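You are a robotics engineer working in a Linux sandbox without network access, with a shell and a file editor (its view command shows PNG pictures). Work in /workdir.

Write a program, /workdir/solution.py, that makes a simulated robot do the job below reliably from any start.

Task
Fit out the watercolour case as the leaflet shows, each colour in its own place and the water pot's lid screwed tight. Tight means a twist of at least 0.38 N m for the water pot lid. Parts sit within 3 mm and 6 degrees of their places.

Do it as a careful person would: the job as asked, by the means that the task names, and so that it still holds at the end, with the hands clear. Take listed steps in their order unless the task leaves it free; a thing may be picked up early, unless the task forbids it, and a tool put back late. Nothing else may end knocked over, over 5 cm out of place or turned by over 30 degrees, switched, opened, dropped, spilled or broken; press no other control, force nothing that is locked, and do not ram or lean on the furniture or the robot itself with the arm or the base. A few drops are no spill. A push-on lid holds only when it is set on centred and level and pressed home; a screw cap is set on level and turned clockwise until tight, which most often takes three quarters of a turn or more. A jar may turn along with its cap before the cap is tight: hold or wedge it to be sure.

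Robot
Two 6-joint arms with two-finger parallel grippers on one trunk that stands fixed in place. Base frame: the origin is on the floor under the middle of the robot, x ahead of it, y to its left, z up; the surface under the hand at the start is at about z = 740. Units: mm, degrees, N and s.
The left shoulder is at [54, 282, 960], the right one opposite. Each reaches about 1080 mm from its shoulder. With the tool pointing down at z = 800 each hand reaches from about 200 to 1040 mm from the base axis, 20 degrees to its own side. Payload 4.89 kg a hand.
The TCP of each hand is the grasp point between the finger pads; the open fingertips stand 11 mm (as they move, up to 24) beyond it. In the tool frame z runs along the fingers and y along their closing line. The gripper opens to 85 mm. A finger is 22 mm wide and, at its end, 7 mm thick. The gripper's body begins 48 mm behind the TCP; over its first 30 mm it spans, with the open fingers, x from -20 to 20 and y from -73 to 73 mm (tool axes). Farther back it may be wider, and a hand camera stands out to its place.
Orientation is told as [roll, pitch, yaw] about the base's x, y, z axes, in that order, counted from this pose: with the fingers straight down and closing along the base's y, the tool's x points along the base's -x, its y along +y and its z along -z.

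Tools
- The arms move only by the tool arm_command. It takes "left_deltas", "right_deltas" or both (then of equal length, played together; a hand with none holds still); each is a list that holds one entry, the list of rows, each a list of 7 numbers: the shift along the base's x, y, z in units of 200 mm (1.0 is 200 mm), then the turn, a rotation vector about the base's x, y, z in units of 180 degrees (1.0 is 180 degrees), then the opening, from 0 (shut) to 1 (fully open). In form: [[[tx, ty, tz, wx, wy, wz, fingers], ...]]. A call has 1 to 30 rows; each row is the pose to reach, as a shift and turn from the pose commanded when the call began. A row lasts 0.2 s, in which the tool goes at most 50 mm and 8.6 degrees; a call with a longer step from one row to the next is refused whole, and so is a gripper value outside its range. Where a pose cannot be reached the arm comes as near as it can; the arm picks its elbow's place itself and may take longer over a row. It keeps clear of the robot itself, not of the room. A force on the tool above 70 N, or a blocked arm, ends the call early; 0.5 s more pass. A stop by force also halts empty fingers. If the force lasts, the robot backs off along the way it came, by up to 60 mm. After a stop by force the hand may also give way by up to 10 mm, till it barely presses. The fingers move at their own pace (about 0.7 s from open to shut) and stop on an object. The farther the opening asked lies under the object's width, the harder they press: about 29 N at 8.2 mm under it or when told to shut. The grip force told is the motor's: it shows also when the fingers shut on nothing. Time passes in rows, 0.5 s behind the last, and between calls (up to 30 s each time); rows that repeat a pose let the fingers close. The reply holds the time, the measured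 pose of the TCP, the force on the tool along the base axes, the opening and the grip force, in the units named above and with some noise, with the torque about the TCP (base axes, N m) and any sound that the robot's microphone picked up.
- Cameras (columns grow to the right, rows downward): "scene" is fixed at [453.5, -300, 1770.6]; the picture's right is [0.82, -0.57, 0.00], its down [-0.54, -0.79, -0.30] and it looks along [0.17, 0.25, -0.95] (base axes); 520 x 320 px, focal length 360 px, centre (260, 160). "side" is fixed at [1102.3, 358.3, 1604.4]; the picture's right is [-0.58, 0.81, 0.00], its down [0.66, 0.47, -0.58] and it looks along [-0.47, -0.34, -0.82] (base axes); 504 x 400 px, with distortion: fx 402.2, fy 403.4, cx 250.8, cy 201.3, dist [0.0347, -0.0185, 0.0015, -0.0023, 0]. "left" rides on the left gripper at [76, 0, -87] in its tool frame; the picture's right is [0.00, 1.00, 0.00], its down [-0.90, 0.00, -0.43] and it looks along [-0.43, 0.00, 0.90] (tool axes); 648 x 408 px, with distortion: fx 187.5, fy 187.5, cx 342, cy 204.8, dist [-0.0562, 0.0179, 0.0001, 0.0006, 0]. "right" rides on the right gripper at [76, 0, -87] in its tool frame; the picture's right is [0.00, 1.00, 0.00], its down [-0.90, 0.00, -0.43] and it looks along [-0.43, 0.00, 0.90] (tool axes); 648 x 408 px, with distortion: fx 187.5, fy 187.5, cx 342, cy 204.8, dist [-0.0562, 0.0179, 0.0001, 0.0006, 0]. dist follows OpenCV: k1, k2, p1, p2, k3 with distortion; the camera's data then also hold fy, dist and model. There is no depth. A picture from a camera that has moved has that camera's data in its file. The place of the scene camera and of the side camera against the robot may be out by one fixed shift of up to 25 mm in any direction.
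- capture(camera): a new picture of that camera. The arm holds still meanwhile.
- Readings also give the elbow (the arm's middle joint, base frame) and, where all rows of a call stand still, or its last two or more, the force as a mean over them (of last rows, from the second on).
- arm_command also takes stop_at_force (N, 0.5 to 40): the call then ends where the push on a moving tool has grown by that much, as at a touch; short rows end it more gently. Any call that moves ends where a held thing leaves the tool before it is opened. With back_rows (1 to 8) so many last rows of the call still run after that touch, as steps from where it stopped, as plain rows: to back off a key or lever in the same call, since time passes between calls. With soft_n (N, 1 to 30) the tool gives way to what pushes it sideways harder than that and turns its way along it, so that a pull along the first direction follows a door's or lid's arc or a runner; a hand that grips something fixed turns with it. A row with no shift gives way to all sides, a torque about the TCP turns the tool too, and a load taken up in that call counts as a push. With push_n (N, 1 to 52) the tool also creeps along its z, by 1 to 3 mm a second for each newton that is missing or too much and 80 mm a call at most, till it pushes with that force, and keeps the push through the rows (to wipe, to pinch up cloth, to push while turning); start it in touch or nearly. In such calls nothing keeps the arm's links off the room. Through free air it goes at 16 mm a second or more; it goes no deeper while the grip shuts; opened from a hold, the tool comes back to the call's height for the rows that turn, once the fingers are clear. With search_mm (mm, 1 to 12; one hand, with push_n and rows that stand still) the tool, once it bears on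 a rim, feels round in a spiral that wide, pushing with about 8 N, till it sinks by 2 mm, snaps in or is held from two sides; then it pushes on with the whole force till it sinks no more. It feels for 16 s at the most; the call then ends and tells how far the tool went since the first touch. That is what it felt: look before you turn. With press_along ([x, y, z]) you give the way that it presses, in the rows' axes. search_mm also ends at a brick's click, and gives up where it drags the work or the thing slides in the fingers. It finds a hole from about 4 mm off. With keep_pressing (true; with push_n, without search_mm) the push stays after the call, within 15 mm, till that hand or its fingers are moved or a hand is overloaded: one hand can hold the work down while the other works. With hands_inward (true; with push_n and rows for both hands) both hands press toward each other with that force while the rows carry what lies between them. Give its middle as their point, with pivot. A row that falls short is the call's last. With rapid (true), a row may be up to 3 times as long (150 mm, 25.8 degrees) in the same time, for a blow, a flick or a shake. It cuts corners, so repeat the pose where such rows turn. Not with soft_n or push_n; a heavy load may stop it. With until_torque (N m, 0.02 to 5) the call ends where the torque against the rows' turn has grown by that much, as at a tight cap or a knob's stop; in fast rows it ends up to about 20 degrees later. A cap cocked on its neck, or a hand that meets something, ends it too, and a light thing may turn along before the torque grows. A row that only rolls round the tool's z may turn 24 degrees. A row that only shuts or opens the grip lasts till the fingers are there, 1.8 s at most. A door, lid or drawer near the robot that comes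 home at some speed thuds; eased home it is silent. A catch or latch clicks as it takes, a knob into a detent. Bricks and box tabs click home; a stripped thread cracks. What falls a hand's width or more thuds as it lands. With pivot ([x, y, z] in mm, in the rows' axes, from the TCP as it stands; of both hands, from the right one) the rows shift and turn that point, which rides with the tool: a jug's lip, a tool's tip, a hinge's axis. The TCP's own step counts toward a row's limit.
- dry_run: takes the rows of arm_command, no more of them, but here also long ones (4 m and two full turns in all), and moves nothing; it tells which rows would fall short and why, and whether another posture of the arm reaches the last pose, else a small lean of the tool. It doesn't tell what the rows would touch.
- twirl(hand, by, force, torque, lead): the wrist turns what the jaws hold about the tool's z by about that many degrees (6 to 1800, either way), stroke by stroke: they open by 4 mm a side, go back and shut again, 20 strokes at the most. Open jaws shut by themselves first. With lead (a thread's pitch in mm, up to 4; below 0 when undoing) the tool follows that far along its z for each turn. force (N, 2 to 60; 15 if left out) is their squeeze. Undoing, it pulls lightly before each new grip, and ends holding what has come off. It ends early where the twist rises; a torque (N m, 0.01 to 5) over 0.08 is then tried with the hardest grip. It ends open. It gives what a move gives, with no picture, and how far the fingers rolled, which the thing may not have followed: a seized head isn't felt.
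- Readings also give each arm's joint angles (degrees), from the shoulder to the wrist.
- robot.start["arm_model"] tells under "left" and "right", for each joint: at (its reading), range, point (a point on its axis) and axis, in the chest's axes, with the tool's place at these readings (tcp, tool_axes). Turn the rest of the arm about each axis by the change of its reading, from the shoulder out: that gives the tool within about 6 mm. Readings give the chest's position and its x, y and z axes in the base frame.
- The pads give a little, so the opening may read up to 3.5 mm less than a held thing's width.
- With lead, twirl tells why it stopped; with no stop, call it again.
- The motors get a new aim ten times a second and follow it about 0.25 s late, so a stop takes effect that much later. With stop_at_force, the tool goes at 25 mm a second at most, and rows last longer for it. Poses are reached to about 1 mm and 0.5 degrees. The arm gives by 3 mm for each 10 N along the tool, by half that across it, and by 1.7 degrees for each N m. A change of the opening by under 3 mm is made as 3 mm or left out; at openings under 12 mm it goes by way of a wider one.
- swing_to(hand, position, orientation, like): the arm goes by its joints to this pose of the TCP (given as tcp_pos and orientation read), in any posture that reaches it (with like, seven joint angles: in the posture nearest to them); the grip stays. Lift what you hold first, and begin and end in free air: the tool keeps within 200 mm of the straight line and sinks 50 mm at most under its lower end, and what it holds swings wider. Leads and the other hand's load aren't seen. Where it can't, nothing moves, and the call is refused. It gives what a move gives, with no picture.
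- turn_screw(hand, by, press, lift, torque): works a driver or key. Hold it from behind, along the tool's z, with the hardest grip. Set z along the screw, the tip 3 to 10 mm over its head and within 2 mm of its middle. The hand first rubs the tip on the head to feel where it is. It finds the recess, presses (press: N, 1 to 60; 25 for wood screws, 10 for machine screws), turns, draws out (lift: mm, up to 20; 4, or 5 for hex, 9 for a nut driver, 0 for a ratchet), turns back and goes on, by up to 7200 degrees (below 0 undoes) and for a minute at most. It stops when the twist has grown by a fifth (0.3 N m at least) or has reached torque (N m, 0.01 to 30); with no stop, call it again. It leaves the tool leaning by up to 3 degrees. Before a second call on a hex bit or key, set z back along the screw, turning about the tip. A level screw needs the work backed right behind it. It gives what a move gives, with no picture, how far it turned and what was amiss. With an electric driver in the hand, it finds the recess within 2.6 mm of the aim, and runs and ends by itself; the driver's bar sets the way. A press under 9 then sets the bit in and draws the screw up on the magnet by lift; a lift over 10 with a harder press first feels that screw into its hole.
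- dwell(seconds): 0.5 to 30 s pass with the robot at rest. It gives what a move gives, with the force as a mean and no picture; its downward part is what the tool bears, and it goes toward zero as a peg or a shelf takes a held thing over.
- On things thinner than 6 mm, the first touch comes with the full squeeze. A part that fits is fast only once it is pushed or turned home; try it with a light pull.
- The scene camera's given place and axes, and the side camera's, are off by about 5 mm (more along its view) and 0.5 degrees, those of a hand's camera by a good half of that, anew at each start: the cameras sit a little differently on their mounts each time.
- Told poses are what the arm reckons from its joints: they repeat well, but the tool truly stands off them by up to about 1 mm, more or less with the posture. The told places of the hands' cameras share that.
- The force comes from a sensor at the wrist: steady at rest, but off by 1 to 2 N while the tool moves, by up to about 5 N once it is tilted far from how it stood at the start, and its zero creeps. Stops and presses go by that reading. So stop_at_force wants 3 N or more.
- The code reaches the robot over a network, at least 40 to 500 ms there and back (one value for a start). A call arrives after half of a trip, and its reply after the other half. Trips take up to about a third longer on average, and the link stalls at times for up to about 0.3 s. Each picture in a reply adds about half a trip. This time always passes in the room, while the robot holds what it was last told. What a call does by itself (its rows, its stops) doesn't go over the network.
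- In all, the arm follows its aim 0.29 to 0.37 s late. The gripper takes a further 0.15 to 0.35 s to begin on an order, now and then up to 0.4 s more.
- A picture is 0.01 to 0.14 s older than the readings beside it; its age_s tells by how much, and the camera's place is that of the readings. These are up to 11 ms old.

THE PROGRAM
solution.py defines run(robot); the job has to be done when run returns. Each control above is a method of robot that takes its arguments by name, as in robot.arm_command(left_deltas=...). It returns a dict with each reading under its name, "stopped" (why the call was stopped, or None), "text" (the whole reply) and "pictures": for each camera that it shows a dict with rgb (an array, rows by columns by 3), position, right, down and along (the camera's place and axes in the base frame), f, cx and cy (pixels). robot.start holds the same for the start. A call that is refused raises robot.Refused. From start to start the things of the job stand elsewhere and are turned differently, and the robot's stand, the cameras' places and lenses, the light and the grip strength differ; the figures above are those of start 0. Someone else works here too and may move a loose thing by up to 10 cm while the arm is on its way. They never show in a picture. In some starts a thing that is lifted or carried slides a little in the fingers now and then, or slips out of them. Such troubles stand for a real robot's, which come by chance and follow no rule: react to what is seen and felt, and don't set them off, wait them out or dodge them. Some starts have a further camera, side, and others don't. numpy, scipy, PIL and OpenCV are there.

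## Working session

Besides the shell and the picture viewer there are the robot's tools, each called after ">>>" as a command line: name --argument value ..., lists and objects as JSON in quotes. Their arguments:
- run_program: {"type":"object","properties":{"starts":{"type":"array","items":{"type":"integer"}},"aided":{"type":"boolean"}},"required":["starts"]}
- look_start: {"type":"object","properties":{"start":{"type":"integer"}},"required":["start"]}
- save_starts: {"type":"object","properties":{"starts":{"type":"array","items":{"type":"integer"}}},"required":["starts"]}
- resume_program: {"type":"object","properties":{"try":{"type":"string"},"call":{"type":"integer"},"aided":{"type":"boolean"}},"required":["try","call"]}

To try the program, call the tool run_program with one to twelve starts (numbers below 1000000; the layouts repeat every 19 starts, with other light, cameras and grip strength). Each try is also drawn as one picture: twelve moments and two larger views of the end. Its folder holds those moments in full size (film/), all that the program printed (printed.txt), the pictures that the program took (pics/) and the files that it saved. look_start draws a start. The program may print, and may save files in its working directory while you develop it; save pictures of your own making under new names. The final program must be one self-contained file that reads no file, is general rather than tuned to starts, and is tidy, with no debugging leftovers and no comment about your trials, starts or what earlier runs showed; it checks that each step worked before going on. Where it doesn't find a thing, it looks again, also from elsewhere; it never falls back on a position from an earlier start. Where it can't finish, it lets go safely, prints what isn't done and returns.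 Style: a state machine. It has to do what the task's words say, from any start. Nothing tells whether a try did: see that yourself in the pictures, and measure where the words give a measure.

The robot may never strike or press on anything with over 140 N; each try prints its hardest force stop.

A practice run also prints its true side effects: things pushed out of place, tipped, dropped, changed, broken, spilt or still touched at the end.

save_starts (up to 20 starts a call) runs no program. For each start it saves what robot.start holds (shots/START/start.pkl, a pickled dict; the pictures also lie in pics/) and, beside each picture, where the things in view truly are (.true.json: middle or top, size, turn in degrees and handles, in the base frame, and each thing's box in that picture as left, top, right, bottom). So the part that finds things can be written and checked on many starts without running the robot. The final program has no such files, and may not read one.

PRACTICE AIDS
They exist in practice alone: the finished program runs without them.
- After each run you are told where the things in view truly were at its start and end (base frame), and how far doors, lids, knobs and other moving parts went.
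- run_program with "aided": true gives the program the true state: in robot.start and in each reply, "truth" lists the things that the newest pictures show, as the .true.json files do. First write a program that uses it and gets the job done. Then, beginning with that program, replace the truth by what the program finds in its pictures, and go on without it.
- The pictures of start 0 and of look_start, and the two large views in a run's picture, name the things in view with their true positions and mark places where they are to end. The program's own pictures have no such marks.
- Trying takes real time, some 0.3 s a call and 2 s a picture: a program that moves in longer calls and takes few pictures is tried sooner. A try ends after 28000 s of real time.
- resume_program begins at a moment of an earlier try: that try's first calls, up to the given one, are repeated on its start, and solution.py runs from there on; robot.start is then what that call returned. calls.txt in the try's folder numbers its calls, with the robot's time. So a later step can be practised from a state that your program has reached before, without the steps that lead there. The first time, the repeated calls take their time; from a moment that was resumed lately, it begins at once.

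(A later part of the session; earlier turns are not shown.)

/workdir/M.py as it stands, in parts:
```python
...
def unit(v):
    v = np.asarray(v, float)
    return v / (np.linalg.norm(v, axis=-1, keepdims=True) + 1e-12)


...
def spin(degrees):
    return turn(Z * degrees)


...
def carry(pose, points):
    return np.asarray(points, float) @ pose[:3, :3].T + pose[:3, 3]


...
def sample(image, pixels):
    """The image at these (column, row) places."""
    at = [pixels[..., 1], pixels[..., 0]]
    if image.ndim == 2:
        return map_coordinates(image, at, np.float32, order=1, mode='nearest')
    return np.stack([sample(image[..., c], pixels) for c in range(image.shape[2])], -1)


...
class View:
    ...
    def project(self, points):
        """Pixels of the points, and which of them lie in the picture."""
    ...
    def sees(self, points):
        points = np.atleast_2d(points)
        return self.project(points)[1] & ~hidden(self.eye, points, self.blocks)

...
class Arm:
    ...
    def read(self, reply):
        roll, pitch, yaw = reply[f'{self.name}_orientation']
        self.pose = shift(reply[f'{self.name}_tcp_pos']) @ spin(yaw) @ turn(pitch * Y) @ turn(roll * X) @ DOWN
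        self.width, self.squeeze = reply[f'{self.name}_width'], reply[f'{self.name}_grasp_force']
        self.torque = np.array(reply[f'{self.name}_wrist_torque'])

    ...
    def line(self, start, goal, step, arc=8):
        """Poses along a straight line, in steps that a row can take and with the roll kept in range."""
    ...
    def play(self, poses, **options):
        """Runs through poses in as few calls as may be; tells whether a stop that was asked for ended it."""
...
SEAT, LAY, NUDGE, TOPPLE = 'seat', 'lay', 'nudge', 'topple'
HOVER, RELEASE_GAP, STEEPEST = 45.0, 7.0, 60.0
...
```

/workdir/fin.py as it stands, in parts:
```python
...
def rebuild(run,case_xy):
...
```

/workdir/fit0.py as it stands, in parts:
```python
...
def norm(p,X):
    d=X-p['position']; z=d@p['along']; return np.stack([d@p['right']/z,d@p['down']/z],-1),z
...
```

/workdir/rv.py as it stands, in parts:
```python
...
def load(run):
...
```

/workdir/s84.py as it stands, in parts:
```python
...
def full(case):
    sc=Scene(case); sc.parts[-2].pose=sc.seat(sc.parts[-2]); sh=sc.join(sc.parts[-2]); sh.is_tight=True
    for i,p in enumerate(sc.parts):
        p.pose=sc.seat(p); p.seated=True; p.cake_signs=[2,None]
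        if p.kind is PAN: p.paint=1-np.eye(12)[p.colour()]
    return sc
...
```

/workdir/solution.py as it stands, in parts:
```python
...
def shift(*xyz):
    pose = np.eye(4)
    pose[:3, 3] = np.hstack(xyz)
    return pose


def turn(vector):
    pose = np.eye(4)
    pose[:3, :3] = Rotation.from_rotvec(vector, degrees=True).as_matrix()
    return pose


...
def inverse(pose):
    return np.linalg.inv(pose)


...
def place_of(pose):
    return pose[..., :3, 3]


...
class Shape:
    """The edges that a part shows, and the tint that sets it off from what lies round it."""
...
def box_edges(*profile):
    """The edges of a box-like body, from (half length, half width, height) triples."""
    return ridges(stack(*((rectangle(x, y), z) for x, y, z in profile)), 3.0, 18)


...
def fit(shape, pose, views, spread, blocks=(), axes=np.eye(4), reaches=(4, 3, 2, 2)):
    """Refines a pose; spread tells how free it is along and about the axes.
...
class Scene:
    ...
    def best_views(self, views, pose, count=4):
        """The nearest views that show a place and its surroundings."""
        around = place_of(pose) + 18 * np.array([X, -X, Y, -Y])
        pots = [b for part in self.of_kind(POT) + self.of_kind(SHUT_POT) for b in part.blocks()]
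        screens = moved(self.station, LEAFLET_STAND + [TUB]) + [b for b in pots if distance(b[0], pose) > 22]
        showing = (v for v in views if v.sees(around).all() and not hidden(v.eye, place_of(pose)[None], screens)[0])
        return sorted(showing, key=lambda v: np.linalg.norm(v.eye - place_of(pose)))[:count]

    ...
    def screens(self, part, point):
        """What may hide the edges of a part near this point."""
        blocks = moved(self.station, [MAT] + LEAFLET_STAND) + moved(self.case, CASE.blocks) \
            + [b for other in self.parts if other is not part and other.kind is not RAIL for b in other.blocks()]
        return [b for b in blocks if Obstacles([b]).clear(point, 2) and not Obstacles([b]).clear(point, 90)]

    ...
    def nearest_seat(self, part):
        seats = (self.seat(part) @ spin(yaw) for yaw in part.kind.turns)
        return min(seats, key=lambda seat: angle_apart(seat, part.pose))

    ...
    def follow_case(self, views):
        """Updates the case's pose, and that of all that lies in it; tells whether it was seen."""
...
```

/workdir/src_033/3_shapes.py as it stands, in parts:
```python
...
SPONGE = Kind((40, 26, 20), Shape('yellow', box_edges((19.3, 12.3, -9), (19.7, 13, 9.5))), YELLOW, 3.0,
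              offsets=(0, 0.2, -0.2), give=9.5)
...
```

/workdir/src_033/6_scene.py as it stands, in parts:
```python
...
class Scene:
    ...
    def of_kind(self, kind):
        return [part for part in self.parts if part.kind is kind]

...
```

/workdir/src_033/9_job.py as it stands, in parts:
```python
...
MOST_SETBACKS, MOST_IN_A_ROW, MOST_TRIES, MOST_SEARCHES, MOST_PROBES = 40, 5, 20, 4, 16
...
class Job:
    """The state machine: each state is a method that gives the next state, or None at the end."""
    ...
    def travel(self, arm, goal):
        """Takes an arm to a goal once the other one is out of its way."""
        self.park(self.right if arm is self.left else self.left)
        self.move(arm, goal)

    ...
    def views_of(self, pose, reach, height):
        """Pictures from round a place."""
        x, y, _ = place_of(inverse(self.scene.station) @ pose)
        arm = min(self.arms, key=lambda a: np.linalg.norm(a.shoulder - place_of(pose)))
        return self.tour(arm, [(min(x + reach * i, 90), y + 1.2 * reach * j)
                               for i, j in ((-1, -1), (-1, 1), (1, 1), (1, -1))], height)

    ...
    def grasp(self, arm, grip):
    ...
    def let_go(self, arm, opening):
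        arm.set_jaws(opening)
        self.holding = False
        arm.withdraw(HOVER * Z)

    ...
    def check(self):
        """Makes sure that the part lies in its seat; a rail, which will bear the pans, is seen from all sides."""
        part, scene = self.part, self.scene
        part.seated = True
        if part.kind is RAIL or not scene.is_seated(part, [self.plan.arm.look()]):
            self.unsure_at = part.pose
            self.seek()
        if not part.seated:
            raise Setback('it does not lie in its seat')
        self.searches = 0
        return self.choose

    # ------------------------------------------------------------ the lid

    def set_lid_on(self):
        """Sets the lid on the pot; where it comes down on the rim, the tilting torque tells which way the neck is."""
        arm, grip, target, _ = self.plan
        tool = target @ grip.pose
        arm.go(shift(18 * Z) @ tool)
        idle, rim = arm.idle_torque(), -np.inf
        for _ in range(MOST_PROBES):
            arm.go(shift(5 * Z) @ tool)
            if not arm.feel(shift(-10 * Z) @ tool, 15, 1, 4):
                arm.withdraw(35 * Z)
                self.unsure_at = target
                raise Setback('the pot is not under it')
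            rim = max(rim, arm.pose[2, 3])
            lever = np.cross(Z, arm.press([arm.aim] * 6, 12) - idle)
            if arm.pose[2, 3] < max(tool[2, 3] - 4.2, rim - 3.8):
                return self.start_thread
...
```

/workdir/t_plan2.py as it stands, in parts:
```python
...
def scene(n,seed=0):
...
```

View /workdir/v/a.png

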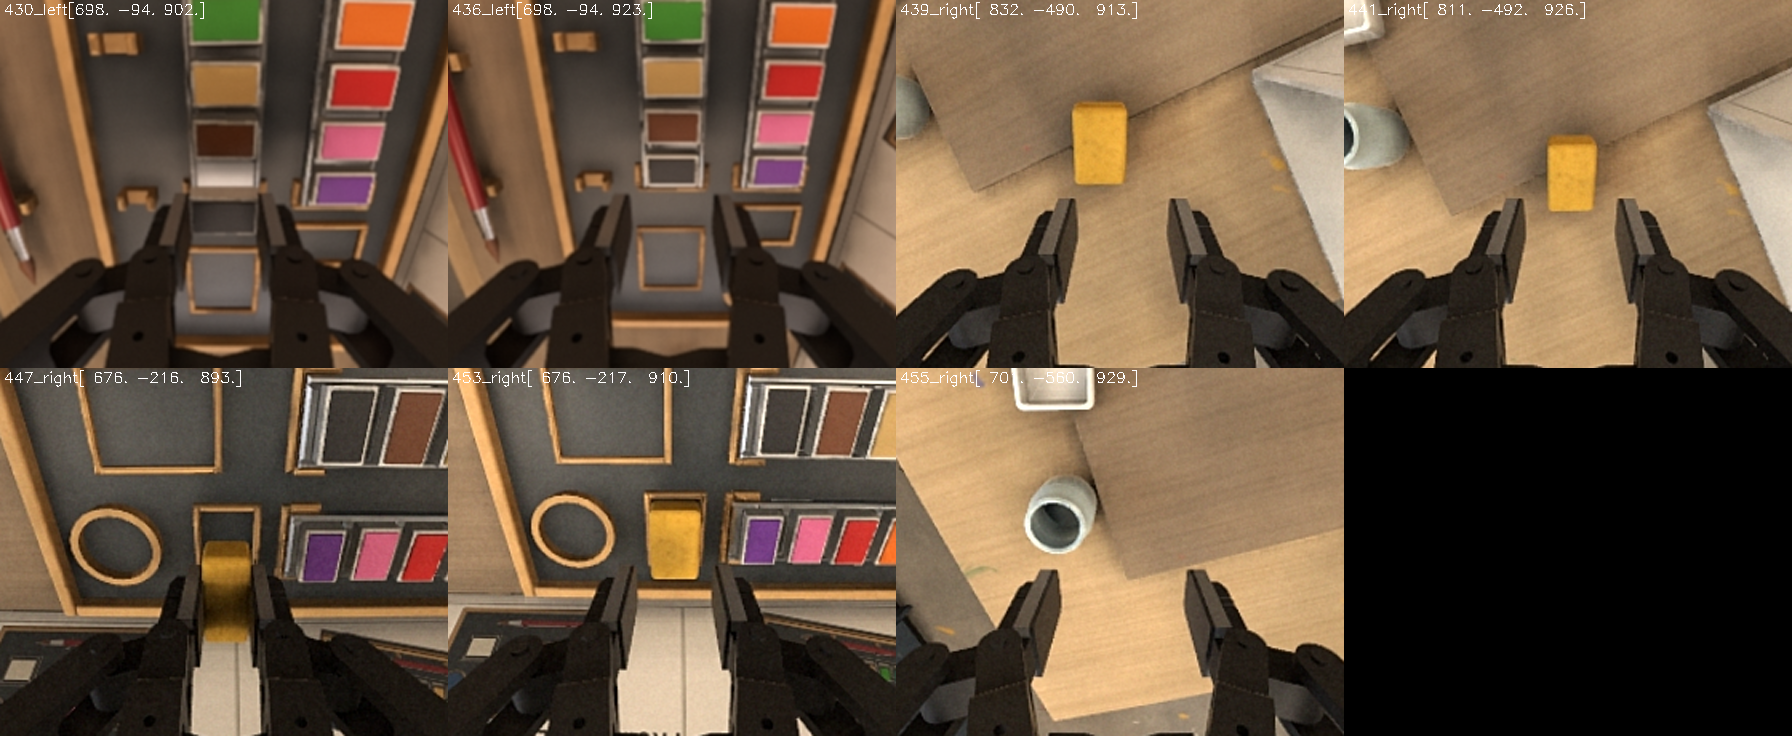

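```bash
cd /workdir; grep -n "def best_views" -A10 solution.py;  grep -n "def screens" -A12 solution.py; grep -n "def seated_shape" -A8 solution.py; sed -n 2151,2184p solution.py; sed -n 1802,1818p solution.py; sed -n 1750,1758p solution.py; cat > s97.py <<'E'
from s84 import *
XY={281:(665,-60),282:(815,-110),283:(713,-11),284:(715,40),285:(765,-60),286:(715,-160),287:(715,-10),288:(714,40),289:(815,-10),290:(715,-10),291:(814,40),292:(665,-11)}
XY.update(C)
n=int(sys.argv[1]); run=('033' if n>280 else '031' if n>=250 else '030')+'_start%d'%n
if n>=250:
    case,F,get=rebuild(run,XY[n]); vs=[get(k) for k in sorted(F)[-4:]]
else:
    V=load(run); ks=sorted(V)[-4:]; vs=[V[k]['view'] for k in ks]; case=V[ks[0]]['case']
sc=full(case); sc.follow_case(sc.best_views(vs,sc.case)); p=[q for q in sc.parts if q.step.name=='sponge'][0]
seat=sc.nearest_seat(p); near=sc.best_views(vs,p.pose); blocks=sc.screens(p,place_of(seat))
TOP=Shape('yellow',box_edges((19.4,12.4,2),(19.4,12.4,9.3)))
pose,share=fit(TOP,seat,near,[2,2,3,0.1,6,3],blocks,axes=seat)
q=inverse(seat)@pose
H=[np.eye(4)]+[shift(2*Z)@turn(a) for a in (5.7*Y,-5.7*Y,8.8*X,-8.8*X)]
sh=[fit(TOP,seat@h,near,[1.5,1.5,.1,.1,.1,2],blocks,reaches=(4,3,2))[1] for h in H]
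print(n,len(near),'x%5.1f y%5.1f z%5.1f pitch%5.1f s%.2f'%(*q[:3,3],np.degrees(np.arcsin(q[2,0])),share),'level %.2f'%sh[0],(np.array(sh[1:])/sh[0]).round(2))
E
(seq 281 292; seq 250 261; seq 238 249) | OMP_NUM_THREADS=1 timeout 100 xargs -P2 -n1 python s97.py 2>&1| grep '^2' | sort
```

```text
1028:    def best_views(self, views, pose, count=4):
1029-        """The nearest views that show a place and its surroundings."""
1030-        around = place_of(pose) + 18 * np.array([X, -X, Y, -Y])
1031-        pots = [b for part in self.of_kind(POT) + self.of_kind(SHUT_POT) for b in part.blocks()]
1032-        screens = moved(self.station, LEAFLET_STAND + [TUB]) + [b for b in pots if distance(b[0], pose) > 22]
1033-        showing = (v for v in views if v.sees(around).all() and not hidden(v.eye, place_of(pose)[None], screens)[0])
1034-        return sorted(showing, key=lambda v: np.linalg.norm(v.eye - place_of(pose)))[:count]
1035-
1036-    def of_kind(self, kind):
1037-        return [part for part in self.parts if part.kind is kind]
1038-
1049:    def screens(self, part, point):
1050-        """What may hide the edges of a part near this point."""
1051-        blocks = moved(self.station, [MAT] + LEAFLET_STAND) + moved(self.case, CASE.blocks) \
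1052-            + [b for other in self.parts if other is not part and other.kind is not RAIL for b in other.blocks()]
1053-        return [b for b in blocks if Obstacles([b]).clear(point, 2) and not Obstacles([b]).clear(point, 90)]
1054-
1055-    def seat(self, part):
1056-        return self.case @ part.step.seat
1057-
1058-    def nearest_seat(self, part):
1059-        seats = (self.seat(part) @ spin(yaw) for yaw in part.kind.turns)
1060-        return min(seats, key=lambda seat: angle_apart(seat, part.pose))
1061-
951:    def seated_shape(self):
952-        return self.kind.shape if self.kind is not PAN else PAINTED_TOP if self.colour() > 0 else WHITE_TOP
953-
954-    def colour(self):
955-        return list(PAINTS).index(self.step.name.split()[0])
956-
957-    def is_pale(self):
958-        return self.kind is PAN and not is_coloured(self.paint)
959-
    def recover(self):
        """Lays down what is still held, or notes where it was lost; then looks round there."""
        if self.clamp:
            self.right.set_jaws(0)
            self.unclamp()
        if self.holding:
            part, (arm, grip, _, _) = self.part, self.plan
            arm.play([arm.aim])
            part.pose = arm.pose @ inverse(grip.pose)
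            if self.holds():
                planner = Planner(self.scene, self.arms, part)
                rests = itertools.chain.from_iterable(planner.rests(arm, grip, roll) for roll in (0, 90, -90, 180))
                self.plan = Plan(arm, grip, next(rests, [None])[0], LAY)
                if self.plan.target is not None and self.setbacks <= MOST_SETBACKS + 1:
                    return self.bring
            if arm.is_laden():
                arm.feel(shift(-200 * Z) @ arm.aim, 200, 3, 4)
            self.unsure_at, part.pose = part.pose, None
            self.let_go(arm, grip.opening)
        return self.choose

    def inspect(self):
        """Looks the whole case over once more."""
        self.part, self.unsure_at, self.inspections = None, self.scene.case, self.inspections + 1
        self.seek()
        return self.finish if all(part.seated for part in self.scene.parts) or self.inspections > 3 else self.choose

    def finish(self):
        """Takes both hands clear."""
        for arm in self.arms:
            self.park(arm)
        return None


    def seek(self):
        """Looks round the place of a setback, or else over the whole table, each time from elsewhere."""
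        if self.unsure_at is not None:
            place, self.unsure_at = self.unsure_at, None
            views = self.views_of(place, 55, 190)
        else:
            self.searches += 1
            if self.searches == MOST_SEARCHES - 1:
                self.scene.reconsider()
            height, offset = ((190, 40), (160, -20), (220, 65))[self.searches % 3]
            views = [view for arm in self.arms for view in self.sweep(arm, height, offset)]
        self.scene.follow_case(self.scene.best_views(views, self.scene.case))
        self.scene.survey(views)
        return self.choose

    # ------------------------------------------------------------ taking a part

    def views_of(self, pose, reach, height):
        """Pictures from round a place."""
        x, y, _ = place_of(inverse(self.scene.station) @ pose)
        arm = min(self.arms, key=lambda a: np.linalg.norm(a.shoulder - place_of(pose)))
        return self.tour(arm, [(min(x + reach * i, 90), y + 1.2 * reach * j)
                               for i, j in ((-1, -1), (-1, 1), (1, 1), (1, -1))], height)

    # ------------------------------------------------------------ finding things

240 2 x  0.4 y -0.0 z -0.4 pitch -1.4 s0.51 level 0.46 [1.09 1.04 0.84 0.9 ]
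241 3 x  0.1 y -0.2 z  1.8 pitch-10.1 s0.64 level 0.50 [1.05 0.9  0.91 0.84]
242 2 x  1.0 y  0.6 z  0.6 pitch -8.7 s0.63 level 0.52 [0.91 0.67 0.85 0.68]
243 2 x -0.8 y  0.4 z  9.3 pitch  1.1 s0.53 level 0.24 [1.14 1.06 1.11 1.08]
244 2 x -0.5 y -1.0 z  1.7 pitch-11.9 s0.77 level 0.61 [0.84 0.74 0.87 0.69]
245 3 x -2.5 y -0.3 z  2.4 pitch -0.1 s0.49 level 0.45 [1.09 1.07 0.95 1.1 ]
246 2 x -6.5 y  0.5 z  2.4 pitch -1.8 s0.36 level 0.25 [0.89 0.65 1.01 0.44]
247 2 x -1.1 y  0.5 z  3.2 pitch-10.2 s0.62 level 0.47 [1.08 1.16 1.05 1.  ]
248 2 x -1.9 y -0.3 z  3.1 pitch -7.1 s0.64 level 0.46 [1.24 0.84 0.89 0.84]
249 2 x -2.5 y -0.1 z  1.6 pitch  1.0 s0.62 level 0.53 [1.06 1.14 0.94 0.8 ]
250 3 x -0.5 y -0.7 z  0.1 pitch -4.8 s0.49 level 0.46 [1.   0.95 1.16 1.03]
251 3 x -0.2 y  0.4 z  0.4 pitch -5.9 s0.60 level 0.46 [1.19 0.92 1.08 1.06]
252 3 x -0.4 y  0.7 z  0.9 pitch -6.1 s0.54 level 0.48 [1.1  1.02 1.1  0.94]
253 3 x -0.7 y  0.8 z  0.3 pitch -6.3 s0.70 level 0.57 [1.05 0.99 1.14 0.94]
254 3 x  0.6 y  0.9 z  0.8 pitch -1.0 s0.61 level 0.62 [0.93 0.87 0.91 0.79]
255 4 x -0.4 y  0.6 z  0.6 pitch -5.5 s0.52 level 0.52 [0.91 0.71 0.86 0.82]
256 4 x -0.7 y  0.4 z  0.6 pitch -3.8 s0.53 level 0.49 [1.02 0.85 0.96 0.86]
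257 4 x -0.9 y -0.5 z  0.1 pitch -4.8 s0.54 level 0.53 [0.97 0.85 1.12 0.9 ]
258 3 x  0.0 y  1.2 z  0.5 pitch -5.8 s0.68 level 0.59 [1.01 0.97 0.92 0.95]
259 4 x -0.4 y  0.1 z  0.0 pitch -8.0 s0.62 level 0.55 [1.07 0.9  1.06 1.01]
260 4 x -0.7 y  0.9 z  0.8 pitch -6.6 s0.60 level 0.59 [0.93 0.88 0.98 0.9 ]
261 3 x -0.7 y  0.8 z  0.6 pitch -5.2 s0.51 level 0.44 [1.04 0.87 0.85 0.97]
281 4 x  0.1 y  0.6 z  0.5 pitch -3.3 s0.51 level 0.47 [0.94 0.8  0.97 0.8 ]
282 4 x -0.6 y -0.7 z -0.3 pitch -7.0 s0.56 level 0.49 [0.87 0.86 0.93 0.81]
283 4 x  0.3 y -0.4 z -0.3 pitch -3.5 s0.57 level 0.52 [0.97 0.8  1.07 0.91]
284 4 x -0.2 y  0.8 z  1.5 pitch -5.0 s0.61 level 0.46 [1.28 0.84 1.16 1.16]
285 4 x -0.0 y  0.7 z -0.4 pitch -2.8 s0.60 level 0.57 [0.85 0.75 0.96 0.75]
286 4 x -0.5 y  0.2 z  2.2 pitch -1.5 s0.54 level 0.43 [1.07 1.29 1.13 1.17]
287 3 x  0.4 y -1.0 z  0.1 pitch -4.0 s0.54 level 0.51 [1.07 0.96 1.1  1.06]
288 3 x -1.4 y  0.5 z  1.7 pitch -4.2 s0.44 level 0.41 [1.08 1.07 1.14 1.  ]
289 4 x  0.4 y  0.2 z -0.8 pitch -5.7 s0.59 level 0.55 [0.91 0.76 0.97 0.78]
290 4 x  0.1 y  0.1 z  0.1 pitch -5.8 s0.56 level 0.57 [0.96 0.86 0.87 0.79]
291 3 x -0.4 y  0.6 z  1.9 pitch -3.5 s0.58 level 0.56 [1.   0.86 1.12 0.97]
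292 4 x  0.2 y  1.0 z  0.3 pitch -2.8 s0.50 level 0.48 [0.91 0.81 1.   0.78]
```

```bash
cd /workdir; cat > s98.py <<'E'
from s84 import *
XY={281:(665,-60),282:(815,-110),283:(713,-11),284:(715,40),285:(765,-60),286:(715,-160),287:(715,-10),288:(714,40),289:(815,-10),290:(715,-10),291:(814,40),292:(665,-11)}
XY.update(C)
def measure(run,xy,n):
    case,F,get=rebuild(run,xy); vs=[get(k) for k in sorted(F)[-4:]]
    sc=full(case); sc.follow_case(sc.best_views(vs,sc.case)); p=[q for q in sc.parts if q.step.name=='sponge'][0]
    seat=sc.seat(p); out=''
    zs=np.arange(3,18,.1)
    for v in vs:
        e=(inverse(seat)@np.r_[v.eye,1])[:3]
        for ax,half,span in ((1,12.4,np.linspace(-15,15,11)),(0,19.4,np.linspace(-9,9,7))):
            if abs(e[ax])<80 or not v.sees(place_of(seat)[None]+[0,0,10])[0]: continue
            hs=[]
            for s in span:
                pts=np.zeros((len(zs),3)); pts[:,2]=zs; pts[:,ax]=-np.sign(e[ax])*half; pts[:,1-ax]=s
                c=sample(v.rgb,v.project(carry(seat,pts))[0]).astype(float); y=c[:,0]+c[:,1]-2*c[:,2]+c[:,0]
                mid=(y[:20].mean()+y[-20:].mean())/2; hs.append(zs[np.argmax(y<mid)] if y[:20].mean()>1.5*y[-20:].mean() else np.nan)
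            hs=np.array(hs); ok=np.isfinite(hs)
            if ok.sum()>4:
                k,b=np.polyfit(span[ok],hs[ok],1); out+=' | %s from(%4d,%4d) z%5.1f slope%5.1f'%('long' if ax else 'end ',e[0],e[1],b-9.4,np.degrees(np.arctan(k)))
    print(n,out)
if __name__=='__main__':
    n=int(sys.argv[1]); measure(('033' if n>280 else '031')+'_start%d'%n,XY[n],n)
E
(seq 281 292; seq 250 261) | OMP_NUM_THREADS=1 timeout 100 xargs -P2 -n1 python s98.py 2>&1| grep '^2' | sort
```

```text
250  | end  from(-118,  -8) z -0.9 slope -0.3 | long from(-118, 122) z -0.3 slope  0.2 | end  from(-118, 122) z -1.1 slope  5.3 | long from(  -8, 120) z -0.0 slope  0.4
251  | end  from(-115,  -8) z -1.4 slope  1.0 | long from(-116, 122) z -0.4 slope -0.5 | end  from(-116, 122) z -0.8 slope  6.5 | long from( -95, 123) z  0.2 slope  0.5 | end  from( -95, 123) z -0.7 slope  3.3
252  | end  from(-121,  -7) z -1.6 slope  0.2 | long from(-121, 125) z -1.3 slope -0.1 | end  from(-121, 125) z -1.6 slope  7.3 | long from( -11, 125) z -1.1 slope -0.2
253  | end  from(-116, -11) z -0.7 slope -0.2 | long from(-117, 122) z -1.4 slope -0.1 | end  from(-117, 122) z  0.2 slope  6.0 | long from( -36, 122) z -1.6 slope -0.0
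254  | end  from(-120,  -9) z -1.1 slope -0.1 | long from(-120, 122) z -1.7 slope  0.1 | end  from(-120, 122) z -1.5 slope  2.7 | long from( -10, 121) z -1.4 slope  0.4
255  | end  from(-120,  -8) z -0.7 slope -0.8 | long from(-121, 124) z -0.3 slope -0.3 | end  from(-121, 124) z  0.2 slope  3.6 | long from( -41, 125) z -0.5 slope  0.3
256  | end  from(-120, -10) z -0.3 slope  0.1 | long from(-121, 121) z  0.3 slope  0.2 | end  from(-121, 121) z -0.9 slope  6.9 | long from( -11, 122) z -0.1 slope  0.5
257  | end  from(-120,  -9) z -1.9 slope -0.1 | long from(-120, 123) z -0.4 slope  1.2 | end  from(-120, 123) z -0.8 slope  3.4 | long from( -11, 123) z  0.0 slope  1.0
258  | end  from(-120,  -9) z -0.4 slope  0.3 | long from(-119, 123) z -1.3 slope  0.3 | end  from(-119, 123) z -1.2 slope  2.9 | long from( -10, 123) z -1.5 slope  0.2
259  | end  from(-119,  -9) z -1.1 slope  0.8 | long from(-119, 123) z -2.0 slope  0.3 | end  from(-119, 123) z -0.7 slope  4.6 | long from(  -9, 123) z -1.7 slope  0.1
260  | end  from(-122,  -8) z -0.9 slope  0.2 | long from(-123, 122) z -0.6 slope -0.1 | end  from(-123, 122) z -0.2 slope  1.2 | long from( -43, 122) z -1.0 slope  1.0
261  | end  from(-119,  -5) z -1.5 slope  0.2 | long from(-119, 125) z -0.5 slope -0.9 | end  from(-119, 125) z -0.4 slope  8.3 | long from( -99, 126) z -0.3 slope -0.7 | end  from( -99, 126) z -1.1 slope  3.1
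281  | end  from(-123,  -9) z -0.1 slope  0.4 | long from(-123, 123) z -0.2 slope -1.1 | end  from(-123, 123) z -0.5 slope  2.8 | long from( -13, 123) z -0.1 slope -0.2
282  | end  from(-123, -11) z -2.0 slope -0.4 | long from(-122, 121) z  0.4 slope -1.3 | end  from(-122, 121) z -2.3 slope  2.2 | long from( -73, 121) z  0.1 slope -0.3
283  | end  from(-119,  -9) z -0.2 slope  1.0 | long from(-120, 123) z  0.3 slope  0.0 | end  from(-120, 123) z  0.7 slope  6.2 | long from( -10, 123) z  0.5 slope  0.3
284  | end  from(-121, -10) z -0.7 slope  0.8 | long from(-120, 122) z  0.1 slope  0.3 | end  from(-120, 122) z -0.4 slope  2.0 | long from( -10, 121) z  0.4 slope  0.9
285  | end  from(-120, -11) z -0.6 slope  0.3 | long from(-120, 120) z -1.1 slope -0.1 | end  from(-120, 120) z -0.3 slope  1.8 | long from( -40, 120) z -1.1 slope  0.3
286  | end  from(-120,  -7) z  2.4 slope  0.1 | long from(-120, 124) z  1.3 slope  7.0 | end  from(-120, 124) z  2.5 slope  2.3 | long from( -10, 123) z  1.5 slope  7.1
287  | end  from(-117,  -7) z -0.8 slope  0.5 | long from(-117, 124) z  0.1 slope -0.2 | end  from(-117, 124) z  1.0 slope  3.1 | long from(  -6, 123) z  0.7 slope  0.2
288  | end  from(-120,  -9) z -1.8 slope -0.5 | long from(-119, 122) z -0.0 slope  0.3 | end  from(-119, 122) z -1.2 slope  2.7 | long from(  -9, 122) z  0.3 slope  0.2
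289  | end  from(-121,  -9) z -0.3 slope  0.2 | long from(-122, 122) z -0.7 slope  0.4 | end  from(-122, 122) z -0.7 slope  4.4 | long from(-101, 122) z -1.1 slope  0.7 | end  from(-101, 122) z -0.9 slope  2.7
290  | end  from(-120, -10) z -1.3 slope -1.1 | long from(-119, 122) z -0.6 slope -0.3 | end  from(-119, 122) z -0.4 slope  3.0 | long from(  -9, 122) z -0.3 slope -0.1
291  | end  from(-119,  -8) z -1.0 slope -0.3 | long from(-120, 124) z -1.0 slope  0.1 | end  from(-120, 124) z -0.3 slope  5.1 | long from( -39, 123) z -1.1 slope -0.1
292  | end  from(-121, -12) z  0.2 slope  0.5 | long from(-122, 119) z -0.6 slope -0.3 | end  from(-122, 119) z -0.3 slope  2.9 | long from( -12, 119) z -1.1 slope -0.2
```

```bash
cd /workdir; sed -n 1693,1758p solution.py; sed -n 1819,1855p solution.py; sed -n 2185,2200p solution.py; grep -n "def line" -A8 solution.py; sed -n 1314,1339p solution.py; grep -n "^HOVER\|RELEASE_GAP =\|MOST_TRIES" solution.py; grep -n "^def sample" -A8 solution.py; grep -n "'yellow'" solution.py; grep -n "^def carry" -A4 solution.py; sed -n 1,22p solution.py
```

```text
class Job:
    """The state machine: each state is a method that gives the next state, or None at the end."""

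    def __init__(self, robot):
        self.arms = self.left, self.right = Arm(robot, 'left'), Arm(robot, 'right')
        self.scene = self.part = self.plan = self.lid_plan = self.clamp = self.unsure_at = None
        self.holding = False
        self.setbacks = self.searches = self.inspections = 0

    def run(self):
        state, in_a_row = self.set_up, 0
        while state and in_a_row < MOST_IN_A_ROW and self.setbacks <= MOST_SETBACKS + 3:
            try:
                state, in_a_row = state(), 0
            except (Setback, ValueError) as setback:
                print(f'Setback{f" with the {self.part.step.name}" if self.part else ""}: {setback}')
                self.setbacks, in_a_row = self.setbacks + 1, in_a_row + 1
                state = self.recover if self.scene else self.set_up
        undone = [part.step.name for part in self.scene.parts if not part.seated] if self.scene else ['everything']
        print(f'Not done: {", ".join(undone)}.' if undone else 'The case is fitted out.')

    # ------------------------------------------------------------ moving about

    def move(self, arm, goal, extra=()):
        """Takes an arm to a goal, with what it holds and round all that is known."""
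        carrying = self.holding and arm is self.plan.arm
        load = carry(inverse(self.plan.grip.pose), skin(self.part.kind.body, 12.0)) if carrying else ()
        obstacles = self.scene.obstacles(but=self.part if self.holding else None, extra=extra)
        arm.go(*route(arm, goal, self.scene.station[2, 3], obstacles, load))

    def park(self, arm):
        place = shift(480, 520 * arm.side, 1050) @ DOWN
        if distance(arm.aim, place) > 10:
            self.move(arm, place) if self.scene else arm.go(place)

    def travel(self, arm, goal):
        """Takes an arm to a goal once the other one is out of its way."""
        self.park(self.right if arm is self.left else self.left)
        self.move(arm, goal)

    def tour(self, arm, points, height):
        """Pictures of points, which are given in the station's frame."""
        views = []
        arm.opening = FULL_OPENING
        for x, y in points:
            tool = vantage(arm, carry(self.scene.station, [x, y, 0]), height, self.scene.obstacles())
            if tool is not None:
                self.travel(arm, tool)
                views.append(arm.look())
        return views

    def sweep(self, arm, height=210, offset=0):
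        """Pictures of an arm's half of the table."""
        columns = 60, 190, 320, 450
        rows = [(x, y) for x, order in ((-190, 1), (-70, -1), (60, 1)) for y in columns[::order]]
        return self.tour(arm, [(x + offset / 2, arm.side * (y - offset)) for x, y in rows], height)

    def views_of(self, pose, reach, height):
        """Pictures from round a place."""
        x, y, _ = place_of(inverse(self.scene.station) @ pose)
        arm = min(self.arms, key=lambda a: np.linalg.norm(a.shoulder - place_of(pose)))
        return self.tour(arm, [(min(x + reach * i, 90), y + 1.2 * reach * j)
                               for i, j in ((-1, -1), (-1, 1), (1, 1), (1, -1))], height)

    # ------------------------------------------------------------ finding things

    def due_parts(self):
        """The leaflet's next part; but first what is in the way, and all pans that have yet to show their colour."""
        loose = [part for part in self.scene.parts if not part.seated]
        known = [part for part in loose if part.pose is not None]
        urgent = [part for part in known if part.in_the_way] \
            + [part for part in known if part.is_doubtful() and loose[0].kind is PAN]
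        return urgent or loose[:1]

    def choose(self):
        """Picks the part to deal with next, or looks round first if something is missing."""
        if self.setbacks >= MOST_SETBACKS:
            return self.finish
        if self.unsure_at is not None:
            return self.seek
        if all(part.seated for part in self.scene.parts):
            return self.inspect
        self.part = part = self.due_parts()[0]
        missing = any(other.pose is None for other in self.scene.parts)
        if self.searches < (MOST_SEARCHES if part.pose is None or part.is_miscast() else missing):
            return self.seek
        part.tries += 1
        return self.finish if part.pose is None or part.tries > MOST_TRIES else self.look

    def make_plan(self):
        """Plans the part's next move; gives the arm for it and the pose over the grip."""
        part = self.part
        ways = [Planner.direct] * part.is_bound_for_seat() \
            + [Planner.topple, Planner.detour, Planner.nudge, Planner.askew]
        self.plan = next(filter(None, (way(Planner(self.scene, self.arms, part), part.pose) for way in ways)), None)
        if not self.plan:
            self.unsure_at, self.left.balks, self.right.balks = part.pose, [], []
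            self.scene.make_room(part)
            if part.tries % 4 == 0:
                self.scene.refute(part)
            raise Setback('no way to take it')
        return self.plan.arm, part.pose @ self.plan.grip.pose @ shift(-HOVER * Z)

def run(robot):
    Job(robot).run()
1303:    def line(self, start, goal, step, arc=8):
1304-        """Poses along a straight line, in steps that a row can take and with the roll kept in range."""
1305-        ends = np.array([[*place_of(pose), *pose[:3, 2], self.roll(pose)] for pose in (start, goal)])
1306-        count = max(1, int(np.ceil(np.linalg.norm(ends[1, :3] - ends[0, :3]) / step)))
1307-        while True:
1308-            poses = [self.posed(p[:3], unit(p[3:6]), p[6]) for p in np.linspace(*ends, count + 1)]
1309-            widest = max(angle_apart(a, b) for a, b in zip(poses, poses[1:]))
1310-            if widest < arc + 0.2:
1311-                return poses[1:]
    def play(self, poses, **options):
        """Runs through poses in as few calls as may be; tells whether a stop that was asked for ended it."""
        while poses:
            batch = list(itertools.takewhile(lambda pose: angle_apart(self.aim, pose) < 150, poses[:30]))
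            rows = [[*place_of(pose - self.aim) / 200, *turn_of(pose @ inverse(self.aim)) / 180,
                     self.opening / FULL_OPENING] for pose in batch]
            try:
                reply = self.robot.arm_command(**{f'{self.name}_deltas': [np.array(rows).tolist()]}, **options)
            except self.robot.Refused as refusal:
                raise Setback(f'a move was refused: {refusal}') from refusal
            self.read(reply)
            poses, self.aim = poses[len(batch):], batch[-1]
            if reply['stopped']:
                self.aim = self.pose
                if 'asked' in reply['stopped'] or 'search_mm' in options and 'sank' in reply['stopped']:
                    return True
                raise Setback(reply['stopped'])
        return False

    def go(self, *goals):
        """Moves through free air, pausing at each corner."""
        legs = zip((self.aim,) + goals, goals)
        self.play([pose for start, goal in legs for pose in self.line(start, goal, 45) + [goal]])
        error = place_of(self.pose - self.aim)
        if np.linalg.norm(error) > 5 or angle_apart(self.pose, self.aim) > 4:
            self.aim = self.pose
1394:HOVER, RELEASE_GAP, STEEPEST = 45.0, 7.0, 60.0
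1685:MOST_SETBACKS, MOST_IN_A_ROW, MOST_TRIES, MOST_SEARCHES, MOST_PROBES = 40, 5, 20, 4, 16
1840:        return self.finish if part.pose is None or part.tries > MOST_TRIES else self.look
1981:            return self.bring if part.tries <= MOST_TRIES else self.recover
437:def sample(image, pixels):
438-    """The image at these (column, row) places."""
439-    at = [pixels[..., 1], pixels[..., 0]]
440-    if image.ndim == 2:
441-        return map_coordinates(image, at, np.float32, order=1, mode='nearest')
442-    return np.stack([sample(image[..., c], pixels) for c in range(image.shape[2])], -1)
443-
444-
445-def edge_field(rgb):
389:SPONGE = Kind((40, 26, 20), Shape('yellow', box_edges((19.3, 12.3, -9), (19.7, 13, 9.5))), YELLOW, 3.0,
403:PAINTS = {'white': (1.56, 1.86, 2.29), 'yellow': (1.75, 1.69, 0.56), 'orange': (1.76, 1.00, 0.54),
520:            elif name == 'yellow':
53:def carry(pose, points):
54-    return np.asarray(points, float) @ pose[:3, :3].T + pose[:3, 3]
55-
56-
57-def place_of(pose):
"""Fits out the watercolour case in the order that its leaflet shows.

Units are mm, degrees and N. A pose is a 4 x 4 matrix in the robot's base frame.
"""
import functools
import itertools
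import time
from collections import namedtuple

import cv2
import numpy as np
from scipy.ndimage import map_coordinates
from scipy.optimize import linear_sum_assignment
from scipy.spatial import ConvexHull
from scipy.spatial.transform import Rotation


# ---------------------------------------------------------------- geometry

X, Y, Z = np.eye(3)
```

```bash
cd /workdir; grep -n "^class Part" -A14 src/*.py; python - <<'E'
import re
def sub(f,a,b):
    s=open(f).read(); assert s.count(a)==1,(f,a,s.count(a)); open(f,'w').write(s.replace(a,b))
sub('src/9_job.py','''        self.searches = 0
        return self.choose

    # ------------------------------------------------------------ the lid''','''        self.searches = 0
        return self.settle if part.kind is SPONGE else self.choose

    def settle(self):
        """Sights along the sponge's top; if one edge rests on the frame, draws it off so that it drops in."""
        part, (arm, grip, target, _) = self.part, self.plan
        views = self.views_of(self.scene.case, 55, 190)
        rise = sum(sponge_slope(target, along, across, views) * along for along, across in ((X, Y), (Y, X)))
        part.is_perched = np.linalg.norm(rise) > 3.5
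        if not part.is_perched or self.settlings >= MOST_SETTLINGS:
            return self.choose
        self.settlings, part.pose, arm.opening = self.settlings + 1, target, grip.opening
        self.travel(arm, target @ grip.pose @ shift(-HOVER * Z))
        part.seated = False
        self.grasp(arm, grip)
        arm.play(arm.line(arm.aim, shift(-2 * target[:3, :3] @ unit(rise)) @ arm.aim, 0.5))
        self.let_go(arm, grip.width + RELEASE_GAP)
        return self.check

    # ------------------------------------------------------------ the lid''')
sub('src/9_job.py','self.setbacks = self.searches = self.inspections = 0','self.setbacks = self.searches = self.inspections = self.settlings = 0')
sub('src/9_job.py','MOST_SETBACKS, MOST_IN_A_ROW, MOST_TRIES, MOST_SEARCHES, MOST_PROBES = 40, 5, 20, 4, 16','MOST_SETBACKS, MOST_IN_A_ROW, MOST_TRIES, MOST_SEARCHES, MOST_PROBES, MOST_SETTLINGS = 40, 5, 20, 4, 16, 4')
sub('src/9_job.py',"""        undone = [part.step.name for part in self.scene.parts if not part.seated] if self.scene else ['everything']
""","""        undone = [part.step.name for part in self.scene.parts if not part.seated or part.is_perched] \\
            if self.scene else ['everything']
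""")
open('src/5_recognise.py','a').write('''

def sponge_slope(pose, along, across, views):
    """By how many degrees the seated sponge's top rises along an axis, from its outline against the dark floor."""
    eyes = [(carry(inverse(pose), view.eye), view) for view in views if view.sees(place_of(pose)[None]).all()]
    facing = [(eye, view) for eye, view in eyes if abs(eye @ across) > max(80, 1.1 * abs(eye @ along))]
    if not facing:
        return 0.0
    eye, view = min(facing, key=lambda pair: abs(pair[0] @ along))
    far_edge = -np.sign(eye @ across) * (SPONGE.size @ across / 2 - 0.6) * across
    places, heights = np.linspace(-0.36, 0.36, 11) * (SPONGE.size @ along), np.arange(3, 18, 0.1)
    points = far_edge + places[:, None, None] * along + heights[:, None] * Z
    yellow = sample(view.rgb, view.project(carry(pose, points))[0]) @ [2, 1, -2]
    below, above = yellow[:, :20].mean(1), yellow[:, -20:].mean(1)
    tops, clear = heights[np.argmax(yellow < (below + above)[:, None] / 2, axis=1)], below > 1.5 * above
    return np.degrees(np.arctan(np.polyfit(places[clear], tops[clear], 1)[0])) if clear.sum() > 5 else 0.0
''')
E
tail -32 src/5_recognise.py | head -18; grep -n "self.size" src/3_shapes.py | head -3; sed -n 1,30p src/6_scene.py
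```

```text
src/6_scene.py:9:class Part:
src/6_scene.py-10-    """A part as last seen. A pan's step follows from its colour, so it may change."""
src/6_scene.py-11-
src/6_scene.py-12-    def __init__(self, step):
src/6_scene.py-13-        self.step, self.kind = step, step.kind
src/6_scene.py-14-        self.pose, self.share, self.tries = None, 0.0, 0
src/6_scene.py-15-        self.seated = self.is_tight = self.in_the_way = False
src/6_scene.py-16-        self.paint, self.cake_signs, self.pieces, self.misses = None, [None, None], [], []
src/6_scene.py-17-
src/6_scene.py-18-    def blocks(self):
src/6_scene.py-19-        return [] if self.pose is None else moved(self.pose, self.kind.body)
src/6_scene.py-20-
src/6_scene.py-21-    def seated_shape(self):
src/6_scene.py-22-        return self.kind.shape if self.kind is not PAN else PAINTED_TOP if self.colour() > 0 else WHITE_TOP
src/6_scene.py-23-
    credit = 0.2 * np.clip(whiteness(best.pose, views) - 0.8, 0, 0.6) if kind is PAN else 0
    return best._replace(share=best.share + credit)


def cake_sign(pan, view):
    """How clearly a pale pan shows a cake inside its near rim, by a dark line or a tinge; over 1 is clear."""
    sight = (view.eye - place_of(pan)) @ pan[:3, :3]
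    near = np.abs(sight[:2]).argmax()
    outward, along = np.eye(3)[near] * np.sign(sight[near]), np.eye(3)[1 - near]
    half = PAN.size / 2
    points = (half[near] - np.arange(-2, 5, 0.2))[:, None] * outward + 6 * np.sign(sight[2]) * Z \
        + np.linspace(-0.6, 0.6, 21)[:, None, None] * half[1 - near] * along
    colours = sample(view.rgb, view.project(carry(pan, points))[0]).mean(0) + 1
    profile, coolness = colours.mean(1), np.log(colours[:, 2] / colours[:, 0])
    banks = np.minimum(np.maximum.accumulate(profile), np.maximum.accumulate(profile[::-1])[::-1])
    return max((1 - profile / banks)[10:28].max() / 0.04, (coolness[10:28].max() - coolness[-4:].mean()) / 0.4)


145:        self.size, self.shape, self.hues = np.array(size, float), shape, hues
148:        half = self.size / 2
156:        return max(1.0, width / self.size[1])


# ---------------------------------------------------------------- what is where


OVERHANG = 40  # how far beside the case the middle of a long part may be that leans on it


class Part:
    """A part as last seen. A pan's step follows from its colour, so it may change."""

    def __init__(self, step):
        self.step, self.kind = step, step.kind
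        self.pose, self.share, self.tries = None, 0.0, 0
        self.seated = self.is_tight = self.in_the_way = False
        self.paint, self.cake_signs, self.pieces, self.misses = None, [None, None], [], []

    def blocks(self):
        return [] if self.pose is None else moved(self.pose, self.kind.body)

    def seated_shape(self):
        return self.kind.shape if self.kind is not PAN else PAINTED_TOP if self.colour() > 0 else WHITE_TOP

    def colour(self):
        return list(PAINTS).index(self.step.name.split()[0])

    def is_pale(self):
        return self.kind is PAN and not is_coloured(self.paint)

    def shows_cake(self):
```

```bash
cd /workdir; python - <<'E'
def sub(f,a,b):
    s=open(f).read(); assert s.count(a)==1,(f,a,s.count(a)); open(f,'w').write(s.replace(a,b))
sub('src/6_scene.py','self.seated = self.is_tight = self.in_the_way = False','self.seated = self.is_tight = self.is_perched = self.in_the_way = False')
s=open('src/9_job.py').read(); a=s.index('    def settle(self):'); b=s.index('    # ------------------------------------------------------------ the lid')
open('src/9_job.py','w').write(s[:a]+'''    def settle(self):
        """Sights along the sponge's top; if one edge rests on the frame, draws it off so that it drops in."""
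        part, scene, (arm, grip, _, _) = self.part, self.scene, self.plan
        views = self.views_of(scene.case, 55, 190)
        scene.follow_case(scene.best_views(views, scene.case))
        part.pose = seat = scene.nearest_seat(part)
        rise = sum(sponge_slope(seat, along, across, views) * along for along, across in ((X, Y), (Y, X)))
        part.is_perched = np.linalg.norm(rise) > 3.5
        if not part.is_perched or self.settlings >= MOST_SETTLINGS:
            return self.choose
        self.settlings, part.seated, arm.opening = self.settlings + 1, False, grip.opening
        self.travel(arm, seat @ grip.pose @ shift(-HOVER * Z))
        self.grasp(arm, grip)
        arm.play(arm.line(arm.aim, shift(-2 * seat[:3, :3] @ unit(rise)) @ arm.aim, 0.5))
        self.let_go(arm, grip.width + RELEASE_GAP)
        return self.check

'''+s[b:])
E
grep -n "def follow_case" -A16 src/6_scene.py
cat > sptest.py <<'E'


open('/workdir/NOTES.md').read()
OFFS = [(1.6, 0), (-1.8, 0), (0, 1.8), (2.4, 0), (0, -1.8)]
_slope = sponge_slope
def sponge_slope(pose, along, across, views):
    s = _slope(pose, along, across, views); print('  slope', along, round(s, 1)); return s
class Test(Job):
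    k = 0
    def due_parts(self):
        return self.scene.of_kind(SPONGE)
    def choose(self):
        p = self.scene.of_kind(SPONGE)[0]
        if p.seated:
            print('END of trial', self.k, 'perched', p.is_perched, 'settlings', self.settlings); self.k += 1; self.settlings = 0
            return self.redo if self.k < len(OFFS) else self.finish
        return Job.choose(self)
    def redo(self):
        part, (arm, grip, _, _) = self.part, self.plan
        part.seated, arm.opening = False, grip.opening
        self.travel(arm, part.pose @ grip.pose @ shift(-HOVER * Z))
        return self.take
    def lower(self, depth):
        if self.plan.purpose == SEAT:
            self.plan = self.plan._replace(target=shift(*OFFS[self.k], 0) @ self.plan.target)
        h = Job.lower(self, depth); print('trial', self.k, OFFS[self.k], 'height', round(h, 1), self.plan.arm.force.round(1) if hasattr(self.plan.arm, 'force') else ''); return h
def run(robot):
    Test(robot).run()
E
python mk.py sptest.py; cat > s99.py <<'E'
from s98 import *
n=int(sys.argv[1]); case,F,get=rebuild(('033' if n>280 else '031')+'_start%d'%n,XY[n]); vs=[get(k) for k in sorted(F)[-4:]]
sc=full(case); sc.follow_case(sc.best_views(vs,sc.case)); p=sc.of_kind(SPONGE)[0]
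print(n,[round(sponge_slope(sc.seat(p)@spin(y),a,b,vs),1) for y in (0,180) for a,b in ((X,Y),(Y,X))])
E
for n in 286 282 251; do python s99.py $n; done
```

```text
206:    def follow_case(self, views):
207-        """Updates the case's pose, and that of all that lies in it; tells whether it was seen."""
208-        if not views:
209-            return False
210-        blocks = self.part_blocks()
211-        case, share = fit(CASE, self.case, views, [3, 3, 0.01, 0.01, 0.01, 0.3 * len(views)], blocks)
212-        if share < 0.4:
213-            x, y, z = place_of(self.case)
214-            yaws = yaw_of(self.case) + np.arange(-40, 41, 2)
215-            for guess in itertools.islice(spot(CASE, views, (x - 300, x + 300, y - 350, y + 350), [z], yaws, 3), 3):
216-                near = moved(guess @ inverse(self.case), blocks)
217-                other = fit(CASE, guess, views, [5, 5, 0.01, 0.01, 0.01, 3], near, reaches=(8, 5, 3, 2, 2))
218-                case, share = best_of([(case, share), other])
219-        if share < LEAST_SHARE:
220-            return False
221-        for part in self.parts:
222-            if part.seated:
286 [np.float64(7.1), np.float64(0.3), np.float64(-7.1), np.float64(-0.3)]
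282 [np.float64(-0.2), np.float64(-0.3), np.float64(0.2), np.float64(0.3)]
251 [np.float64(0.2), np.float64(0.9), np.float64(-0.2), np.float64(-0.9)]
```

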